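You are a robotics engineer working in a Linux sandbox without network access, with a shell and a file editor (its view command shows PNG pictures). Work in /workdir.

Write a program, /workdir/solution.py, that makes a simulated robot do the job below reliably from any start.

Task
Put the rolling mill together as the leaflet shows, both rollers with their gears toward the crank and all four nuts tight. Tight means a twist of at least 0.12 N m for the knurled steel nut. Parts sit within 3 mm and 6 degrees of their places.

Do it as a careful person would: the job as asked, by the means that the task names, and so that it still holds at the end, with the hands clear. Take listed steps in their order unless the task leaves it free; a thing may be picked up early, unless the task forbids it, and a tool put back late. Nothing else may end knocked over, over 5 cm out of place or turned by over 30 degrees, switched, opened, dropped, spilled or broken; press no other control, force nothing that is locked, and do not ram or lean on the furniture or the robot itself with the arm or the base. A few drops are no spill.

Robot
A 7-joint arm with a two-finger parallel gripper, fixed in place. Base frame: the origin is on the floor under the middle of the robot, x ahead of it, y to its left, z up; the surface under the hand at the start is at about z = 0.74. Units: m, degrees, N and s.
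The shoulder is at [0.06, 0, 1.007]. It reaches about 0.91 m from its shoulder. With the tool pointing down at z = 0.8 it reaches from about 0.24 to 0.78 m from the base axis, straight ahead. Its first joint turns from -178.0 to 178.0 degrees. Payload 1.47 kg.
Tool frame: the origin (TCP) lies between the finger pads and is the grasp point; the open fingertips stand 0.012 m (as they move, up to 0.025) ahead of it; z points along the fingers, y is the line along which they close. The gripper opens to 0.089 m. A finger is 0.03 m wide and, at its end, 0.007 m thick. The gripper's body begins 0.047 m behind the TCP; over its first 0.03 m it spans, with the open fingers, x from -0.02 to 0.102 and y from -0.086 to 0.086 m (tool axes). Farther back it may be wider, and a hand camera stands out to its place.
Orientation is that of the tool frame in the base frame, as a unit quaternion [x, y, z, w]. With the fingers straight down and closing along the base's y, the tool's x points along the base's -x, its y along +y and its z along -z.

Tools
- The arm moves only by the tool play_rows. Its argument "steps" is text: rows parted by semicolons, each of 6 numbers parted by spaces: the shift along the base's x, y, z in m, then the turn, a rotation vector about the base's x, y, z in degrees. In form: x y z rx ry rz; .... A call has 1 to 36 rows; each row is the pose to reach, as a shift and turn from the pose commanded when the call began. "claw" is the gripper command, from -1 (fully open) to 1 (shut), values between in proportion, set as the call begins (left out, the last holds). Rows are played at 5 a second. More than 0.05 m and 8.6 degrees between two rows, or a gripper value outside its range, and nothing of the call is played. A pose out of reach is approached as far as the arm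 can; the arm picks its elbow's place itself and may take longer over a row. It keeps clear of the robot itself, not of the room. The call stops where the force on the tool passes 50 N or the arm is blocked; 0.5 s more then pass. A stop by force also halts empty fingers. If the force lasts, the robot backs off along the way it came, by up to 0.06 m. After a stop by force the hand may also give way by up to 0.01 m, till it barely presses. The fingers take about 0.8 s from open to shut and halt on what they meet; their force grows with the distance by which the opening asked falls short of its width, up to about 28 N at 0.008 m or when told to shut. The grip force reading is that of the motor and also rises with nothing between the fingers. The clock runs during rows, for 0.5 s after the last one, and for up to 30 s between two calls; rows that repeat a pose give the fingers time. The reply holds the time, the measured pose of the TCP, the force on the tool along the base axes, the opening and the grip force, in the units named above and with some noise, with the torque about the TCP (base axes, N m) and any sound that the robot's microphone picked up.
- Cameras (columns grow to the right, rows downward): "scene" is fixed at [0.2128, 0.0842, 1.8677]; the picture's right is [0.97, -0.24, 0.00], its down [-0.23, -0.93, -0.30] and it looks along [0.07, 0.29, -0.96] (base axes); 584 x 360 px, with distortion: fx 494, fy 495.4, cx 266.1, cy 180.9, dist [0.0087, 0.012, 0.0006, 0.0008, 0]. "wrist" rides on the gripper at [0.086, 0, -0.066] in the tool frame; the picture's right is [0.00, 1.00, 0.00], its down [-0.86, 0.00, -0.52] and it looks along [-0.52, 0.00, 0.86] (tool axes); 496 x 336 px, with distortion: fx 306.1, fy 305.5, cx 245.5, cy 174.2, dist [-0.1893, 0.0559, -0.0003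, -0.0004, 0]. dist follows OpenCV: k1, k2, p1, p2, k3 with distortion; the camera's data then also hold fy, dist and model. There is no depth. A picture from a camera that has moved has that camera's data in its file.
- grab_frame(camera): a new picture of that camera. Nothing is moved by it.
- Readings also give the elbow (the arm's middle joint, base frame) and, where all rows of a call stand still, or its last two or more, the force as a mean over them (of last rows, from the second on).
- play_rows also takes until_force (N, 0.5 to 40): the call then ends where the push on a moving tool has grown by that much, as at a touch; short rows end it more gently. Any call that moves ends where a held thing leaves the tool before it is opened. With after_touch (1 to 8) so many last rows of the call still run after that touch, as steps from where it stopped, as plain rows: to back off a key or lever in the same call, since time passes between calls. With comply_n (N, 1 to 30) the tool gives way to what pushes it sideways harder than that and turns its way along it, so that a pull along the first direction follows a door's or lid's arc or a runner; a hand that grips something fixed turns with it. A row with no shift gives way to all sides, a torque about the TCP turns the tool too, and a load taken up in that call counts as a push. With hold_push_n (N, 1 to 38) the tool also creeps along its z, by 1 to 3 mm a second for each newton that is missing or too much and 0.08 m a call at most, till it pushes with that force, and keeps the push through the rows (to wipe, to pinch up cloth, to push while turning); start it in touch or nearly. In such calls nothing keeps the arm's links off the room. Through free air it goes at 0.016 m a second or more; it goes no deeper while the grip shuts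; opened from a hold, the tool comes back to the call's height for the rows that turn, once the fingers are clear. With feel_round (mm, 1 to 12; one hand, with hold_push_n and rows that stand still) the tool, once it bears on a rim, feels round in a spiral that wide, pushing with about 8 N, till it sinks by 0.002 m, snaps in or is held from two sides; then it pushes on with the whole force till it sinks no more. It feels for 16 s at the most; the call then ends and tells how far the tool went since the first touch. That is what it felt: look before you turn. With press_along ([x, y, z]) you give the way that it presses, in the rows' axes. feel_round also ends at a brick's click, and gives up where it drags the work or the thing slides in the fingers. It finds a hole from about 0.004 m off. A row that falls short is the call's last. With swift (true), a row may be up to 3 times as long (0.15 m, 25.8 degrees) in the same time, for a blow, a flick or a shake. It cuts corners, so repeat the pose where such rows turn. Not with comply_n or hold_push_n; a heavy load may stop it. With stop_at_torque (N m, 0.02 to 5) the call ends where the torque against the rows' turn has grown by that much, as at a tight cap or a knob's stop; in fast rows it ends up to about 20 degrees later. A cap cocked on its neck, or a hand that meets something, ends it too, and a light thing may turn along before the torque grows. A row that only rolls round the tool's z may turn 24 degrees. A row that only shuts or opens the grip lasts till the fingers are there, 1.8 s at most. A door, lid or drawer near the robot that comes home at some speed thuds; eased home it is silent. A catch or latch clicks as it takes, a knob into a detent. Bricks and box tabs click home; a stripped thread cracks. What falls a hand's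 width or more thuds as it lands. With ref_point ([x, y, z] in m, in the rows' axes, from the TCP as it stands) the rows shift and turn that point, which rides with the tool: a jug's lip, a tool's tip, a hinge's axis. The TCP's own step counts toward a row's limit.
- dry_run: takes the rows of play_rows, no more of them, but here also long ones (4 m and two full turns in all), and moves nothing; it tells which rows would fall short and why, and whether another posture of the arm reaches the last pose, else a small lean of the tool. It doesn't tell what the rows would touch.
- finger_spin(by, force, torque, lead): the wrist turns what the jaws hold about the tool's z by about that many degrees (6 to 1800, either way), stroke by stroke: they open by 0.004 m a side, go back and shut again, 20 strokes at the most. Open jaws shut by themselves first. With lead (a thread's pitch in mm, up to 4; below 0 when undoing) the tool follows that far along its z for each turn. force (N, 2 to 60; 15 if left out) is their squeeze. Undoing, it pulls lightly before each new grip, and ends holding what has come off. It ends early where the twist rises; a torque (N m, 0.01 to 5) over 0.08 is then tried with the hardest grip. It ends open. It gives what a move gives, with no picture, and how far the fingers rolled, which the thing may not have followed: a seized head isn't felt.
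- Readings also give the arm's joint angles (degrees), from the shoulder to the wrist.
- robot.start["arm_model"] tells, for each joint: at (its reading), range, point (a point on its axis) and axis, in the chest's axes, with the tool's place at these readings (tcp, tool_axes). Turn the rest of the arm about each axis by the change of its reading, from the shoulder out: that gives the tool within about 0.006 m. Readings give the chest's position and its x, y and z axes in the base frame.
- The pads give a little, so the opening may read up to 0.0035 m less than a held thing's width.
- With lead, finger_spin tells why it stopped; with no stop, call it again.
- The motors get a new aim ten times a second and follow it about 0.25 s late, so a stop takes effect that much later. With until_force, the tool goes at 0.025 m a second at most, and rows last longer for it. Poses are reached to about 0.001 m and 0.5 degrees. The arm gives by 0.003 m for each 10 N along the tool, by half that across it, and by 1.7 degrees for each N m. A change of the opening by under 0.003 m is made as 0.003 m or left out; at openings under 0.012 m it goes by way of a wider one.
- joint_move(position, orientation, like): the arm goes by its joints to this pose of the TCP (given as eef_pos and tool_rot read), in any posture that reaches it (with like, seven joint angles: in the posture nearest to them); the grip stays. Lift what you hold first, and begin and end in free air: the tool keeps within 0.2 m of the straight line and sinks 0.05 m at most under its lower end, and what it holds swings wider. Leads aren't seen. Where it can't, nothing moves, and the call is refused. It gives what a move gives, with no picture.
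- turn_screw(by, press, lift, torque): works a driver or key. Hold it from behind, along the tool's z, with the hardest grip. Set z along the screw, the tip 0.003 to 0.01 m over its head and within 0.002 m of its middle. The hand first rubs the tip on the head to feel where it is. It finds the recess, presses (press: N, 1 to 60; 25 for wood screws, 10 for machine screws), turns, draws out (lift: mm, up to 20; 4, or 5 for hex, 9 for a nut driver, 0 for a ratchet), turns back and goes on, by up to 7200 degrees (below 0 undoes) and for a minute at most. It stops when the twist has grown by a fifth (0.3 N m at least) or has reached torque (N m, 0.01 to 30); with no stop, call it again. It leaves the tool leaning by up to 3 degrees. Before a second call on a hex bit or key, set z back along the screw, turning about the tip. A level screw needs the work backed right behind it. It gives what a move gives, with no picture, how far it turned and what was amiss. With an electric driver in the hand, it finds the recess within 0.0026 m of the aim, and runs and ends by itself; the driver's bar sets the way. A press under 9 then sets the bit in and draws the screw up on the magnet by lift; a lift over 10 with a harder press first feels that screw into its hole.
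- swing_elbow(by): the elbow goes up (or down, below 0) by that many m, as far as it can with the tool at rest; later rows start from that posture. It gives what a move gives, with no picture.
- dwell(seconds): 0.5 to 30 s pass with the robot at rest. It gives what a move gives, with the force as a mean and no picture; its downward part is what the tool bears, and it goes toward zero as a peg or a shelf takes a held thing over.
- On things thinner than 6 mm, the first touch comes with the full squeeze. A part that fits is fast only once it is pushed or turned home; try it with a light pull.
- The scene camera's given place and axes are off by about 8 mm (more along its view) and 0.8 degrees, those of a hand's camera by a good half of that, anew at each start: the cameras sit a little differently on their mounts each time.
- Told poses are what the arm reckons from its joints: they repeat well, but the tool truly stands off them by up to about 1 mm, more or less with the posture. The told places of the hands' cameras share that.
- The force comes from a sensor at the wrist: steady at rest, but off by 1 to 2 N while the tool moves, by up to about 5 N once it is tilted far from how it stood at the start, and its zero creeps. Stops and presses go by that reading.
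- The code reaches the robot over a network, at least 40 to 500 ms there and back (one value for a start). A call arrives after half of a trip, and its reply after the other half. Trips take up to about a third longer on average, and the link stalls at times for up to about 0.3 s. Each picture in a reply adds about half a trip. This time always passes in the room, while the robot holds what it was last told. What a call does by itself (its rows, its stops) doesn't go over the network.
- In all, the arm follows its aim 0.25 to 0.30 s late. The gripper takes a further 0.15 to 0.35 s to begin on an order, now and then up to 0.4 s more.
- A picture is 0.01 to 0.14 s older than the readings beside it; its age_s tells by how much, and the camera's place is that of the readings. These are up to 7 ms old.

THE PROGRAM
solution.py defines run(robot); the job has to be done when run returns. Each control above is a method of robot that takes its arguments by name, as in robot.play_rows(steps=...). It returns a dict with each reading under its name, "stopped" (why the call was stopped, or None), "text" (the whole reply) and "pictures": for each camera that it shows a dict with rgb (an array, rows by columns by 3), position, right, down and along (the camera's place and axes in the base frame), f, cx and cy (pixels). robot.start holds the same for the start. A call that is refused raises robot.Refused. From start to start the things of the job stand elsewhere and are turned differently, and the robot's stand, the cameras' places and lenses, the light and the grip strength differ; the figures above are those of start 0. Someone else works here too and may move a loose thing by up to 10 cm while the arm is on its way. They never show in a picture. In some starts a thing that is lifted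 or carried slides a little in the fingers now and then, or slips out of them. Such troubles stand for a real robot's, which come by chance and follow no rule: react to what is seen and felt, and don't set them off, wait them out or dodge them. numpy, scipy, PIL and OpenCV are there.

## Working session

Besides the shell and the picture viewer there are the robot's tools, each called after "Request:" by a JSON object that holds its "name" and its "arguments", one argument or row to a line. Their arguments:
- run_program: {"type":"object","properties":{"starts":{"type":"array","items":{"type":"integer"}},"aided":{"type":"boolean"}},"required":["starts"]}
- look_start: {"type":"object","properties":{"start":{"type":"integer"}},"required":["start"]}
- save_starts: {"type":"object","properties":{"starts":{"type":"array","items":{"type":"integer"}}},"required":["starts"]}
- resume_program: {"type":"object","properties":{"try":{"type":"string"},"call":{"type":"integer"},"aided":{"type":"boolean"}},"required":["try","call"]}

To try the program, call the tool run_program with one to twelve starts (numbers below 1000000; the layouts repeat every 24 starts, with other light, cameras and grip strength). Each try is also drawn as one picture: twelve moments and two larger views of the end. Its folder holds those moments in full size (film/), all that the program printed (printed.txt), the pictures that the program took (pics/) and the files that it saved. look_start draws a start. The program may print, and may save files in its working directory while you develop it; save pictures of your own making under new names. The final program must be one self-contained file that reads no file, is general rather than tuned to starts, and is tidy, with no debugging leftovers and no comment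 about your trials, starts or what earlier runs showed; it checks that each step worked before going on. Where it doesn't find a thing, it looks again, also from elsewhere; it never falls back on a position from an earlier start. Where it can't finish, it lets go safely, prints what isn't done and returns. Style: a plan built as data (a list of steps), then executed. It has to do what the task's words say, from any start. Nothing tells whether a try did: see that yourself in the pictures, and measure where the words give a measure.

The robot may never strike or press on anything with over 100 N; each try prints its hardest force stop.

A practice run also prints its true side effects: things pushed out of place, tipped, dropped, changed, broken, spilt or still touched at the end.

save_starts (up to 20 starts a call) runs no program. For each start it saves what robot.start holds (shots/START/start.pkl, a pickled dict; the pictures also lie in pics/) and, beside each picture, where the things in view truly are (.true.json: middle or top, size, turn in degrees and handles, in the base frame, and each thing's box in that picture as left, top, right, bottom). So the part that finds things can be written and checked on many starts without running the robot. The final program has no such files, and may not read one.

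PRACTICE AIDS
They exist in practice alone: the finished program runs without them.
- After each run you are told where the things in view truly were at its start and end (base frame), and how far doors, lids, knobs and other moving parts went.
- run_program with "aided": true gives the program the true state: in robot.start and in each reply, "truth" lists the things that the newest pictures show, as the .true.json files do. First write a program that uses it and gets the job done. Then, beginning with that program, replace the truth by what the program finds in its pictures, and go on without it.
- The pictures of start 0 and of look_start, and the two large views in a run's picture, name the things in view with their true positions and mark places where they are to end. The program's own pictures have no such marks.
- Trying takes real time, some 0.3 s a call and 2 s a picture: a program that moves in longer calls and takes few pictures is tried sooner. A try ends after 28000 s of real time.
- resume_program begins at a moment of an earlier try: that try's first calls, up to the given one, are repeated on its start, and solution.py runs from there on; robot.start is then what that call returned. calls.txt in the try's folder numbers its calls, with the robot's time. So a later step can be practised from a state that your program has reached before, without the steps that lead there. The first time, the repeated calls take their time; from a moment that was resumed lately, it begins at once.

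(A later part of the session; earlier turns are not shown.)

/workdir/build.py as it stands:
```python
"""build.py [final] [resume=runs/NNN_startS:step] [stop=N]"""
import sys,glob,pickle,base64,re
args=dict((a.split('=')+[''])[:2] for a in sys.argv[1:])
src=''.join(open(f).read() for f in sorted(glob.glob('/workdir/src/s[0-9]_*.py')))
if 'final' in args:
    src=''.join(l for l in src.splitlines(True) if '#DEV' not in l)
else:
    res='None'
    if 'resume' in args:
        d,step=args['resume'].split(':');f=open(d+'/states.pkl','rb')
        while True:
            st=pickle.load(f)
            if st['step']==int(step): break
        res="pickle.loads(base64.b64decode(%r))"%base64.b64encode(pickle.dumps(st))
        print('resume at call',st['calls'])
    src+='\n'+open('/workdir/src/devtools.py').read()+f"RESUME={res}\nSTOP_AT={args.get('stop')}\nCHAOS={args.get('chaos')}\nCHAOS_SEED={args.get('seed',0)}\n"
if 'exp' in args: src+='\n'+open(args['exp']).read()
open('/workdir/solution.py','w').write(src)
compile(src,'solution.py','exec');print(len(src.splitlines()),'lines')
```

```bash
cd /workdir && ls && wc -l src/* && grep -n "raw" src/* dev.py build.py | head -20 && cat e5.py
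```

```text
build.py
cal.pkl
cal1.pkl
cal2.pkl
col.pkl
dev.py
dv.py
e1.py
e2.py
e3.py
e4.py
e5.py
edit.py
exp1.py
kin.py
lib0.py
lint.py
m1.pkl
m1.py
m2.pkl
m2.py
m3.py
m4.py
m4_00.pkl
m4_10.pkl
m4_11.pkl
m5.py
m6.py
m7.py
m8.py
mont.py
p1.py
p2.py
p3.py
p4.py
p5.py
parts.pkl
pics
runs
shape.py
shots
sl.py
sm.py
solution.py
src
src_v1
src_v10
src_v2
src_v3
src_v4
src_v5
src_v6
src_v7
src_v8
src_v9
start0
t1.py
t10.py
t11.py
t12.py
t13.py
t14.py
t15.py
t16.py
t17.py
t18.py
t19.py
t2.py
t20.py
t21.py
t22.py
t23.py
t24.py
t25.py
t26.py
t27.py
t28.py
t29.py
t3.py
t30.py
t31.py
t32.py
t33.py
t34.py
t35.py
t36.py
t37.py
t38.py
t39.py
t4.py
t40.py
t41.py
t42.py
t43.py
t44.py
t45.py
t46.py
t47.py
t48.py
t49.py
t5.py
t50.py
t51.py
t52.py
t53.py
t54.py
t55.py
t56.py
t57.py
t6.py
t7.py
t8.py
t9.py
tools.py
v
vis.py
   81 src/devtools.py
  223 src/s1_geometry.py
  154 src/s2_models.py
  307 src/s3_vision.py
  221 src/s4_bench.py
  128 src/s5_arm.py
  205 src/s6_grasp.py
  152 src/s7_scout.py
  405 src/s8_fitter.py
   45 src/s9_plan.py
 1921 total
src/devtools.py:14:        pickle.dump((name, {**view.raw, 'rgb': cv2.imencode('.png', np.asarray(view.raw['rgb']))[1]}, view.pose, view.hand[1], _F[0].arm.width, _F[0].arm.wood, [([i for i, k in enumerate(KINDS) if k.shape is sh], T) for sh, T in items], _dump(_F[0])), f)
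src/devtools.py:78:        pickle.dump((name, KINDS.index(kind), point, [({**v.raw, 'rgb': cv2.imencode('.png', np.asarray(v.raw['rgb']))[1]}, v.pose, v.hand[1]) for v in views], _dump(f), t, [(m, _part(g)) for m, g in rated]), o)
src/s1_geometry.py:195:    """Edges drawn on a shape, each given by its two ends. With `crisp` below zero they mark where it is plain."""
src/s5_arm.py:127:        view.raw = picture  #DEV
src/s6_grasp.py:83:    """Rough grasps drawn by chance from between those of the even spread, for a part in a tight corner."""
src/s6_grasp.py:179:            withdrawn = grasp.tool @ inv(tool) @ step @ tool
src/s6_grasp.py:180:            if least < 0.8 or surface_of(self.kind).clearance(jaws(grasp.opening), withdrawn, 1) < 0.5:
src/s7_scout.py:42:        """Swings the tool to a pose by its joints, drawn up as far as the mill and the leaflet need."""
def run(robot):
    robot = dev_robot(robot); f = Fitter(robot); arm = f.arm
    rng = np.random.default_rng(int(abs(robot.start['pictures']['scene']['position'][0]) * 1e4))
    K = rng.choice([2, 4, 5, 7])
    for number, (name, action, *details) in enumerate(PLAN[:K]):
        dev_step(f, number, name)
        for attempt in range(4):
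            try:
                if attempt: f.recover()
                action(f, *details); break
            except Setback as e: log('  SETBACK', e, quiet=True)
    b = f.bench; done = []
    kinds = [k for k in rng.permutation(np.array(KINDS + [LOW_BEARING, CAP, NUT, SPRING], object)) if k is not BRIDGE or rng.random() < .5]
    for n, kind in enumerate(kinds):
        if time.time() - _T0 > 1500: break
        dev_step(f, 30 + n, 'drop ' + kind.name)
        try:
            if b.lacks(kind): continue
            b.upset.clear()
            parts = [p for p in b.loose if p.kind is kind and not p.askew and p.score > .75]
            if not parts: continue
            point = parts[rng.integers(len(parts))].middle
            b.update(f.look_down(point, 290))
            part = min([p for p in b.loose if p.kind is kind], key=lambda p: norm(p.middle - point))
            if norm(part.middle - point) > 6: continue
            move = f.move_aside(part)
            if not move: continue
            f.take(move); space = f.space()
            for _ in range(300):
                if rng.random() < .6:
                    side = rng.integers(3); t = rng.uniform(-1, 1); o = rng.uniform(-12, 14)
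                    spot = carry(b.mill, np.array([(-66 - o, 6 + 54 * t, 0), (12 + 78 * t, -48 - o, 0), (-15 + 50 * t, 61 + o, 0)][side])); what = 'mill'
                else:
                    q = b.loose[rng.integers(len(b.loose))]; spot = q.middle + np.r_[rng.normal(0, 9, 2), 0]; spot[2] = b.level; what = q.kind.name
                    if q.kind in (SPRING, NUT) or carry(inv(b.mill), spot)[1] < -170: continue
                m = carry(arm.pose, f.load.middle)
                tool = shift(spot + rng.uniform(45, 85) * Z) @ turn(Z, rng.uniform(-90, 90)) @ shift(-m) @ arm.pose
                up = shift(0, 0, 140) @ tool
                if arm.linkage.solve(tool) is not None and arm.linkage.solve(up) is not None and all(
                        min(space.clearance(WRIST + jaws(round(f.grasp.opening)), shift(0, 0, h) @ tool), space.clearance(kind.shape, shift(0, 0, h) @ tool @ f.load.pose)) > 4 for h in range(0, 141, 10)): break
            else:
                f.set_down(move.target.stance(move.grasp)); continue
            f.travel(up); arm.go(tool); arm.set_jaws(f.grasp.opening); arm.play([arm.aim] * 3); arm.go(up); arm.set_jaws(0)
            old = [p.middle for p in b.loose if p.kind is kind]; f.way_out = [up]
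            log('DROP', kind.name, 'on', what, carry(inv(b.mill), spot)[:2].round(), quiet=True)
            f.recover(); result = 'not found'
            for attempt in range(3):
                new = [p for p in b.loose if p.kind is kind and all(norm(p.middle - o) > 8 for o in old)]
                if not new: break
                point = min(new, key=lambda p: norm(p.middle - spot) - 300 * p.score).middle
                view = f.look_down(point, 290); b.update(view)
                part = b.examine(kind, point, [view, *f.look_round(point)])
                if not part: result = 'lost'; f.look_over(kind); continue
                result = 'askew' if part.askew else 'rest'
                if not part.askew and f.space(part).clearance(*part.thing, 30) >= 30: break
                place = b.mill @ next(s[3] for s in PLAN if len(s) > 3 and s[2] is kind) if kind is not NUT else b.mill @ shift(45, -30, 125)
                t0 = time.time(); move = next(filter(None, f.moves(part, place)), None)
                if not move: result += ' no move'; break
                if move.target.role == 'seat': result += ' direct'; break
                try:
                    f.take(move); f.set_down(move.target.stance(move.grasp))
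                    if move.part is part: result += ' moved'; break
                    result += ' other moved'; log('   moved', move.part.kind.name, quiet=True)
                except Setback as e:
                    log('  SETBACK', e, quiet=True); result += ' setback'; f.recover()
            log('RESULT', kind.name, result, quiet=True); done.append(kind.name + ':' + result)
        except Setback as e:
            log('  SETBACK outer', e, quiet=True)
            with contextlib.suppress(Setback): f.recover()
    print(done)
```

```bash
cd /workdir && cat dev.py && cat build.py
```

```text
import glob,json,pickle,os,time,sys
import cv2
src="".join(open(f).read() for f in sorted(glob.glob("/workdir/src/s[0-9]_*.py")))+"\ndef log(*a,**k): pass\ndef picture(*a): pass\ndef dev_chaos(f): pass\nEX=[]\ndef dev_examine(*a): EX.append(a)\n"
exec(compile(src,'all.py','exec'))
np.set_printoptions(precision=2,suppress=True,linewidth=170)
def load(path):
    p=json.load(open(path.replace('.png','.json')));p['rgb']=cv2.imread(path)[:,:,::-1].copy();return p
def truth(s):
    out={}
    for f in glob.glob(f'/workdir/shots/{s}/pics/*.true.json'):
        t=json.load(open(f));t=t['things'] if isinstance(t,dict) else t
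        for x in t: out[(x['name'],tuple(x.get('centre',x.get('top',[0]))))]=x
    return list(out.values())
def overlay(view,items,sc=2,roi=None,others=()):
    im=cv2.resize(np.clip(255*(view.rgb[:,:,::-1]/255.)**.8,0,255).astype(np.uint8),None,fx=sc,fy=sc,interpolation=cv2.INTER_CUBIC)
    for so,T in items:
        keep=[s.crisp for s in so]
        for s in so:s.crisp=1
        uv=outline(view,so,T,others)[1]
        for s,k in zip(so,keep):s.crisp=k
        for p in (uv+.5)*sc-.5: cv2.circle(im,(int(round(p[0])),int(round(p[1]))),1 if sc>2.5 else 0,(255,0,255),-1)
    if roi is not None:
        x,y,w,h=[int(v*sc) for v in roi]; im=cv2.getRectSubPix(im,(w,h),(x,y))
    return im
def grid(ims,cols,out):
    H=max(i.shape[0] for i in ims);W=max(i.shape[1] for i in ims)
    ims=[cv2.copyMakeBorder(i,0,H-i.shape[0],0,W-i.shape[1],0) for i in ims]
    while len(ims)%cols: ims.append(ims[0]*0)
    cv2.imwrite(out,np.vstack([np.hstack(ims[i:i+cols]) for i in range(0,len(ims),cols)]))
def label(im,t,y=12):
    cv2.putText(im,str(t),(2,y),0,0.42,(0,255,255),1);return im
def show(T): return np.r_[T[:3,3],rotation_vector(T)]
MOUNT=pose_of((86,0,-66),Rotation.from_matrix(np.array([[0,1,0],[-.856,0,-.517],[-.517,0,.856]]).T).as_matrix())
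def survey_views(s):
    M,cal=pickle.load(open('/workdir/cal.pkl','rb'))[s]
    fs=sorted(glob.glob(f'/workdir/runs/008_start{s}/pics/*_wrist.png'))[1:]
    wood=wood_colour(View(load(fs[2])).rgb)
    V=[View(load(f),cal,wood) for f in fs]
    for v in V:
        v.tool=v.told@inv(MOUNT); v.hand=(jaws(89),v.tool)
    return M,V
def faces(obs,shape,reach=2,colour=None,pose_free=''):
    """obs: list of (view,pose,others). Offsets of each solid's faces (outward +), robust LS."""
    for i,so in enumerate(shape):
        A=[];b=[];W=[]
        for v,T,others in obs:
            keep=[s.crisp for s in shape]
            for s in shape:s.crisp=0
            so.crisp=1
            pts,px,n,w=outline(v,shape,T,others)
            for s,k in zip(shape,keep):s.crisp=k
            if len(pts)<3: continue
            off,cl=seek_edges(v,px,n,reach,colour,v.silhouette(shape,T) if colour else None)
            L=carry(so.back,pts);D=[]
            if isinstance(so,Box):
                for a in range(3):
                    for sg in(-1,1): D.append((abs(L[:,a]-sg*so.half[a])<1e-6)[:,None]*np.eye(3)[a]*sg)
            else:
                D=[L*(1,1,0)/so.half[0],(abs(L[:,2]+so.half[2])<1e-6)[:,None]*-Z,(abs(L[:,2]-so.half[2])<1e-6)[:,None]*Z,0*L+X,0*L+Y]
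            A.append(np.array([((v.pixels(pts+.01*d@so.frame[:3,:3].T,T)-px)*n).sum(1)/.01 for d in D]).T);b.append(off);W.append(cl)
        if not A: continue
        A=np.vstack(A);b=np.concatenate(b);W=np.concatenate(W)
        x=solve(A,b,W,reach/3,.3)
        print(' ',type(so).__name__,so.frame[:3,3],so.half,'d(-x+x-y+y-z+z)' if isinstance(so,Box) else 'd(r,bot,top,x,y)',x,'n',len(b),'res %.2f'%np.median(abs(b-A@x)))

NAMES={'tall bronze bearing':TALL_BEARING,'low brass bearing':LOW_BEARING,'dark bearing cap':CAP,'red spring':SPRING,'small brass gear':SMALL_GEAR,'large gear with handle':LARGE_GEAR,'green top bridge':BRIDGE,'steel roller':ROLLER}
"""build.py [final] [resume=runs/NNN_startS:step] [stop=N]"""
import sys,glob,pickle,base64,re
args=dict((a.split('=')+[''])[:2] for a in sys.argv[1:])
src=''.join(open(f).read() for f in sorted(glob.glob('/workdir/src/s[0-9]_*.py')))
if 'final' in args:
    src=''.join(l for l in src.splitlines(True) if '#DEV' not in l)
else:
    res='None'
    if 'resume' in args:
        d,step=args['resume'].split(':');f=open(d+'/states.pkl','rb')
        while True:
            st=pickle.load(f)
            if st['step']==int(step): break
        res="pickle.loads(base64.b64decode(%r))"%base64.b64encode(pickle.dumps(st))
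        print('resume at call',st['calls'])
    src+='\n'+open('/workdir/src/devtools.py').read()+f"RESUME={res}\nSTOP_AT={args.get('stop')}\nCHAOS={args.get('chaos')}\nCHAOS_SEED={args.get('seed',0)}\n"
if 'exp' in args: src+='\n'+open(args['exp']).read()
open('/workdir/solution.py','w').write(src)
compile(src,'solution.py','exec');print(len(src.splitlines()),'lines')
```

```bash
cd /workdir && cat src/s1_geometry.py src/s2_models.py
```

```text
"""Puts the rolling mill together in the order of its leaflet.

Lengths are in mm, angles in degrees and forces in N; a pose is a 4 x 4 matrix. The mill's
frame has its origin on the table under the middle of the posts, x toward the crank and z up.
"""
import contextlib
import functools
import itertools
from dataclasses import dataclass

import cv2
import numpy as np
from numpy.linalg import inv, norm
from scipy.spatial import ConvexHull, cKDTree
from scipy.spatial.transform import Rotation


# ---------------------------------------------------------------------------- geometry

X, Y, Z = np.eye(3)


def pose_of(position=(0, 0, 0), axes=np.eye(3)):
    pose = np.eye(4)
    pose[:3, :3], pose[:3, 3] = axes, position
    return pose


def pose_from(metres, axes):
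    """A pose from a position and three axes as the robot tells them."""
    return pose_of(1000 * np.array(metres), Rotation.from_matrix(np.array(axes).T).as_matrix())


def shift(*xyz):
    return pose_of(np.hstack(xyz))


def turn(axis, degrees):
    return pose_of(axes=cv2.Rodrigues(axis * np.radians(degrees))[0])


def twist(motion):
    """The pose for a shift and a rotation vector, given as six numbers."""
    return shift(motion[:3]) @ turn(motion[3:], 1)


def rotation_vector(pose):
    return Rotation.from_matrix(pose[:3, :3]).as_rotvec(degrees=True)


def carry(pose, points):
    """Points given in the frame of a pose, as its parent sees them."""
    return points @ pose[:3, :3].T + pose[:3, 3]


def heading(vector):
    return np.degrees(np.arctan2(vector[1], vector[0]))


def angle_between(a, b):
    return np.degrees(np.arccos(np.clip(a @ b / norm(a) / norm(b), -1, 1)))


def spread(half, step):
    """Evenly spaced values from -half to half."""
    return np.linspace(-half, half, int(2 * half / step) + 2)


def between(poses, step):
    """Poses along straight lines through the given ones, the first left out, `step` mm apart at most."""
    path = []
    for start, end in itertools.pairwise(poses):
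        way, swing = (end - start)[:3, 3], rotation_vector(end @ inv(start))
        count = int(max(norm(way) / step, norm(swing) / 4)) + 1
        path += [pose_of(start[:3, 3] + way * t, (turn(swing, t) @ start)[:3, :3])
                 for t in np.arange(1, count + 1) / count]
    return path


def waypoints(corners, step):
    """Joint angles along straight lines from corner to corner, the first left out."""
    return [a + (b - a) * t for a, b in itertools.pairwise(corners)
            for t in np.linspace(0, 1, int(np.ceil((abs(b - a) / step).max())) + 1)[1:]]


def circle(radius, count):
    angles = np.arange(count) * 2 * np.pi / count
    return radius * np.c_[np.cos(angles), np.sin(angles), np.zeros(count)]


class Solid:
    """A convex piece of a shape. `crisp` is how far its edges are trusted in a picture."""

    def __init__(self, frame, half, crisp):
        self.frame, self.back = frame, inv(frame)
        self.half, self.radius, self.crisp = np.array(half, float), norm(half), crisp

    def cloud(self):
        """Points all over the surface."""
        return self.skin(3 if self.half.max() < 100 else 8)

    def slabs(self, eye, rays):
        """Where rays, in the solid's own frame, enter and leave each pair of its faces."""
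        rays = np.where(abs(rays) < 1e-9, 1e-9, rays)
        a, b = (0.05 - self.half - eye) / rays, (self.half - 0.05 - eye) / rays
        return np.minimum(a, b), np.maximum(a, b)

    def hides(self, eye, points):
        """For each point, whether the solid stands between it and the eye."""
        eye = carry(self.back, eye)
        rays = carry(self.back, points) - eye
        enter, leave = self.span(eye, rays)
        return (enter < leave) & (leave > 0) & (enter < 1 - 0.3 / norm(rays, axis=1))

    def excess(self, points):
        return abs(points) - self.half

    def distance(self, points):
        """How far the points lie outside the solid; below zero inside it."""
        excess = self.excess(carry(self.back, points))
        return norm(np.maximum(excess, 0), axis=1) + np.minimum(excess.max(1), 0)


class Box(Solid):
    def __init__(self, x, y, z, crisp=1.0):
        low, high = np.array([x, y, z], float).T
        super().__init__(shift((low + high) / 2), (high - low) / 2, crisp)
        self.hull = carry(self.frame, self.half * list(itertools.product((-1, 1), repeat=3)))

    def span(self, eye, rays):
        enter, leave = self.slabs(eye, rays)
        return enter.max(1), leave.min(1)

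    def skin(self, step):
        grid = np.stack(np.meshgrid(*(spread(h, step) for h in self.half)), -1).reshape(-1, 3)
        return carry(self.frame, grid[self.excess(grid).max(1) > -1e-6])

    def edges(self, eye, step):
        """Points along the edges, and the way the edge runs at each."""
        points, ways = [], []
        for axis, way in enumerate((X, Y, Z)):
            along = spread(max(self.half[axis] - step / 2, 0), step)[:, None] * way
            for corner in self.hull[self.hull[:, axis] > self.frame[axis, 3]]:
                points.append(corner - way * self.half[axis] + along)
                ways.append(np.tile(way, (len(along), 1)))
        return np.vstack(points), np.vstack(ways)


class Rod(Solid):
    """A cylinder between two points; with next to no length, it marks the rim of a hole."""

    def __init__(self, start, end, radius, crisp=1.0):
        start, end = np.array(start, float), np.array(end, float)
        axes = Rotation.align_vectors([end - start], [Z])[0].as_matrix()
        super().__init__(pose_of((start + end) / 2, axes), (radius, radius, norm(end - start) / 2), crisp)
        self.hull = carry(self.frame, np.vstack([circle(radius, 16) + k * self.half[2] * Z for k in (-1, 1)]))

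    def excess(self, points):
        return np.c_[norm(points[:, :2], axis=1), abs(points[:, 2])] - self.half[1:]

    def ends_facing(self, eye):
        along = carry(self.back, eye)[2]
        return [end for side, end in zip((-1, 1), np.split(self.hull, 2)) if side * along > self.half[2]]

    def span(self, eye, rays):
        enter, leave = self.slabs(eye, rays)
        a, b = (rays[:, :2] ** 2).sum(1) + 1e-12, rays[:, :2] @ eye[:2]
        root = np.sqrt(np.maximum(b * b - a * (eye[:2] @ eye[:2] - (self.half[0] - 0.05) ** 2), 0))
        return np.maximum(enter[:, 2], (-b - root) / a), np.minimum(leave[:, 2], (-b + root) / a)

    def skin(self, step):
        radius, _, half = self.half
        rings = [(radius, z) for z in spread(half, step)]
        rings += [(r, z) for r in np.arange(step / 2, radius, step) for z in (-half, half)]
        return carry(self.frame, np.vstack([circle(r, int(6.3 * r / step) + 1) + z * Z for r, z in rings]))

    def edges(self, eye, step):
        """Points along the rims and the two sides seen from the eye, and the way they run."""
        radius, _, half = self.half
        rim = circle(radius, max(12, int(6.3 * radius / step)))
        ends = (-half, half) if half > 0.1 else (half,)
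        points, ways = [rim + z * Z for z in ends], [np.cross(Z, rim) / radius for _ in ends]
        eye = carry(self.back, eye) * (1, 1, 0)
        if half > 0.1 and norm(eye) > radius:
            along = spread(max(half - step / 2, 0), step)[:, None] * Z
            for side in (-1, 1):
                graze = turn(Z, side * np.degrees(np.arccos(radius / norm(eye))))
                points.append(carry(graze, eye * radius / norm(eye)) + along)
                ways.append(np.tile(Z, (len(along), 1)))
        return carry(self.frame, np.vstack(points)), np.vstack(ways) @ self.frame[:3, :3].T


class Lines(Solid):
    """Edges drawn on a shape, each given by its two ends. With `crisp` below zero they mark where it is plain."""

    def __init__(self, ends, crisp=1.0):
        self.ends = np.array(ends, float)
        self.hull = self.cloud = self.ends[0, :1]
        super().__init__(shift(self.hull[0]), (0, 0, 0), crisp)

    def hides(self, eye, points):
        return np.zeros(len(points), bool)

    def edges(self, eye, step):
        runs = self.ends[:, 1] - self.ends[:, 0]
        counts = np.int32(norm(runs, axis=1) / step) + 1
        along = np.hstack([(np.arange(count) + 0.5) / count for count in counts])[:, None]
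        starts, runs = np.repeat(self.ends[:, 0], counts, axis=0), np.repeat(runs, counts, axis=0)
        return starts + along * runs, runs / norm(runs, axis=1, keepdims=True)


def peg(x, y, radius, bottom, top, crisp=1.0):
    return Rod((x, y, bottom), (x, y, top), radius, crisp)


def hole(x, y, radius, z, crisp=2.0):
    return Rod((x, y, z - 0.01), (x, y, z + 0.01), radius, crisp)


def hull_of(shape, pose):
    """The corners of a shape, which is a list of solids. A shape together with its pose is called a thing."""
    return carry(pose, np.vstack([solid.hull for solid in shape]))


# ------------------------------------------------------------------ the mill and its parts

POSTS = [(-45, 30), (45, 30), (-45, -30), (45, -30)]
BASE_TOP, BRIDGE_TOP, POST_TOP = 24, 116, 130
NUT_LENGTH, NUT_PITCH, NUT_TWIST = 25.5, 1.25, 0.2

MILL_BASE = [Box((-65.7, 91), (-47.8, 61), (0, BASE_TOP), crisp=0.05),
             Box((0.5, 23.5), (-83.5, 96), (0, 7.7), crisp=0.3),
             Box((63, 90), (26, 59), (BASE_TOP, 66), crisp=0)]
CRANK = [Rod((90, 42, 54), (106, 42, 54), 8, crisp=0), Rod((100, 42, 54), (105, 108, 102), 6, crisp=0),
         Rod((100, 109, 103), (187, 109, 103), 12, crisp=0)]
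MILL_STEEL = [*CRANK,
              *(peg(x, y, 3.8, BASE_TOP + 1, 115) for x, y in POSTS),
              *(peg(x, y, 4, 115, POST_TOP - 2, crisp=0) for x, y in POSTS),
              *(hole(x, y, 3.1, POST_TOP - 0.3) for x, y in POSTS),
              *(peg(12, y, 4.5, 8, 10, crisp=0) for y in (-74, 86))]
MILL = MILL_BASE + MILL_STEEL
TRAY = [Box((218, 382), (-40, 100), (0, 7))] + [Box((268, 332), (y - 22, y + 22), (7, 13)) for y in (-7, 67)]
TRAY_LIFT = 7.5
SHEET, SHEET_FOOT, SHEET_LEAN = [Box((-215, 215), (-6, 4), (0, 303))], [Box((-215, 215), (0, 165), (0, 3))], 28
BENCH = Box((-500, 560), (-262, 380), (-50, 200))

UPRIGHT, LYING, OVER = np.eye(4), turn(Y, 90), turn(Y, 180)


@dataclass(eq=False)
class Grip:
    """The jaws close along `axis` to `width`, on the patch between two corners.

    In a rough grip the part may turn as they close, so it only serves to move the part elsewhere.
    """
    axis: np.ndarray
    width: float
    low: tuple
    high: tuple
    rough: bool = False

    def __post_init__(self):
        patch = Box(*zip(self.low, self.high))
        self.points = patch.skin(1)
        self.frame = pose_of(patch.frame[:3, 3], Rotation.align_vectors([self.axis], [Y])[0].as_matrix())


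@dataclass(eq=False)
class Kind:
    """A kind of part. It looks the same after a turn by `symmetry` about its z.

    `patches` holds its solids by colour. The first of its rests is the usual one; it gets into the
    others by a fall. Let go in one of the `tipped` poses, it sinks into the usual rest. A part that
    `slides` may be let go on its posts some way above its seat.
    """
    name: str
    count: int
    patches: dict
    symmetry: int
    grips: list
    rests: list
    slides: bool = False
    tipped: tuple = ()

    def __post_init__(self):
        self.shape = [solid for solids in self.patches.values() for solid in solids]
        self.colour = next(filter(None, self.patches))
        points = hull_of(self.shape, np.eye(4))
        self.middle = (points.min(0) + points.max(0)) / 2
        self.rests, self.tipped = ([shift(0, 0, -hull_of(self.shape, pose)[:, 2].min()) @ pose for pose in poses]
                                   for poses in (self.rests, self.tipped))


def bar(name, colour, height, groove):
    """A bar with two holes, and a groove across the face that lies at the height `groove`."""
    back = height - groove
    arc = [(y, groove + z * np.sign(back - groove)) for y, z, _ in circle(8, 16)[:9]]
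    profile = [(-40, groove), (-40, back), (40, back), (40, groove), *arc, (-40, groove)]
    edges = [((x, *a), (x, *b)) for x in (-10, 10) for a, b in itertools.pairwise(profile)]
    edges += [((-10, *corner), (10, *corner)) for corner in profile[:5] + arc[-1:]]
    shape = [Box((-10, 10), y, (0, height), crisp=0) for y in ((-40, -8), (8, 40))]
    shape += [Box((-10, 10), (-9, 9), sorted((back, arc[4][1])), crisp=0), Lines(edges),
              Lines([((-7, y, back), (7, y, back)) for y in spread(8, 4.5)], crisp=-3)]
    shape += [hole(0, y, 4.3, z) for y in (-30, 30) for z in (0, height)]
    grips = [Grip(X, 20, (0, -40, 0), (0, 40, height)), Grip(Y, 80, (-10, 0, 0), (10, 0, height))]
    return Kind(name, 2, {colour: shape}, 180, grips, [UPRIGHT, LYING, OVER], slides=True)


def slanting(z, widths):
    """Rough grips on a round part at that height, from nearly across it to nearly along it."""
    return [Grip(carry(turn(X, 15 * k), Y), width, (-3, 0, z), (3, 0, z), rough=True)
            for k, width in enumerate(widths, 1)]


TALL_BEARING = bar('tall bearing', 'bronze', 26, groove=26)
LOW_BEARING = bar('low bearing', 'brass', 16, groove=16)
CAP = bar('bearing cap', 'grey', 18, groove=0)
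ROLLER = Kind(
    'roller', count=2, symmetry=15, rests=[LYING],
    patches={None: [peg(0, 0, 17.5, -33, 33, crisp=0.2)],
             'steel': [peg(0, 0, 10, -32, 32, crisp=0), peg(0, 0, 7.8, -60, 58)],
             'grey': [peg(0, 0, 17.8, 58, 70)]},
    grips=[Grip(Y, 35, (0, 0, -25), (0, 0, 33)), Grip(Z, 66, (9, -6, 0), (17, 6, 0))])
SPRING = Kind(
    'spring', count=4, symmetry=15, rests=[UPRIGHT, LYING], slides=True,
    patches={'red': [peg(0, 0, 7.25, 0.7, 19.3), hole(0, 0, 4.85, 19.3, crisp=1), hole(0, 0, 5, 0, crisp=0)]},
    grips=[Grip(Y, 15, (0, 0, 0), (0, 0, 20)), Grip(Z, 20, (-5, -5, 10), (5, 5, 10)),
           *slanting(10, (19, 23, 24, 24, 23))])
BRIDGE = Kind(
    'bridge', count=1, symmetry=180, rests=[UPRIGHT],
    patches={'green': [Box((-34, 34), (-19, 19), (0, 12)), Box((34, 56), (-40, 40), (0, 12)),
                       Box((-56, -34), (-40, 40), (0, 12)), *(hole(x, y, 4.6, 12) for x, y in POSTS),
                       *(peg(x, 0, 3.75, 12, 24, crisp=0.3) for x in (-45, 0, 45))]},
    grips=[Grip(Y, 38, (-30, 0, 0), (30, 0, 12))])
NUT = Kind(
    'nut', count=4, symmetry=15, rests=[LYING, UPRIGHT, OVER], tipped=(turn(Y, 120),),
    patches={'steel': [peg(0, 0, 7.5, 0, 10.8), peg(0, 0, 10.6, 10.8, NUT_LENGTH)]},
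    grips=[Grip(Y, 21, (0, 0, 10.5), (0, 0, NUT_LENGTH)), Grip(Z, NUT_LENGTH, (-5, -5, 12.75), (5, 5, 12.75)),
           *slanting(14, (25, 29, 31, 31, 30))])
SMALL_GEAR = Kind(
    'small gear', count=2, symmetry=15, rests=[UPRIGHT, LYING, turn(Y, 118), OVER],
    patches={'brass': [peg(0, 0, 17.5, 0, 8, crisp=0.5), peg(0, 0, 8.6, 8, 24), hole(0, 0, 4.4, 24)]},
    grips=[Grip(Y, 17.2, (0, 0, 8), (0, 0, 24)), Grip(Y, 35, (0, 0, 0), (0, 0, 8))])
LARGE_GEAR = Kind(
    'large gear', count=1, symmetry=180, rests=[UPRIGHT, turn(X, 113)],
    patches={'brass': [peg(0, 0, 26.8, 0, 8, crisp=0.5)],
             None: [peg(0, 0, 7.6, 8, 51.5)],
             'grey': [Rod((-33.5, 0, 44.5), (33.5, 0, 44.5), 4.2)]},
    grips=[Grip(Y, 15.2, (0, 0, 9), (0, 0, 51)), Grip(X, 15.2, (0, 0, 9), (0, 0, 39)),
           Grip(X, 67, (0, -4, 40), (0, 4, 49)),
           *(Grip(carry(turn(Z, a), Y), 53, (0, 0, 0), (0, 0, 8)) for a in (-40, -20, 20, 40, 90))])
BARS = [TALL_BEARING, LOW_BEARING, CAP]
KINDS = [ROLLER, BRIDGE, LARGE_GEAR, *BARS, SMALL_GEAR, SPRING, NUT]


def fingertip(width):
    """How far the fingertips stand ahead of the TCP; they swing on links."""
    return np.sqrt(55 ** 2 - (width / 2 - 9) ** 2) - 30


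@functools.cache
def jaws(width):
    """The fingers and their links in the tool's frame, at that opening."""
    tip, half, shape = fingertip(width), width / 2, []
    for side in (-1, 1):
        knuckle = (0, side * (47 + 0.35 * width), -43 - 0.32 * width)
        shape += [Box((-15.5, 15.5), sorted((side * half, side * (half + thick))), (-47, tip - behind))
                  for thick, behind in ((8.7, 0), (10.7, 4), (13, 9), (16.5, 15), (21, 27))]
        shape += [Rod(knuckle, (0, side * (half + 11), tip - 45), 9), Rod(knuckle, (0, side * 35, -91), 9)]
    return shape


WRIST = [Box((-26, 32), (-52, 52), (-80, -46.5)), Box((-31, 35), (-52, 52), (-115, -80)),
         Box((-38, 38), (-49, 49), (-150, -115)), Box((-56, -30), (-24, 24), (-121, -83)),
         Box((74, 108), (-13, 13), (-101, -66)), Rod((36, 0, -123), (84, 0, -93), 7),
         peg(0, 0, 39, -185, -150), Rod((0, -53, -165), (0, 0, -165), 11), peg(0, 0, 56, -295, -185)]
```

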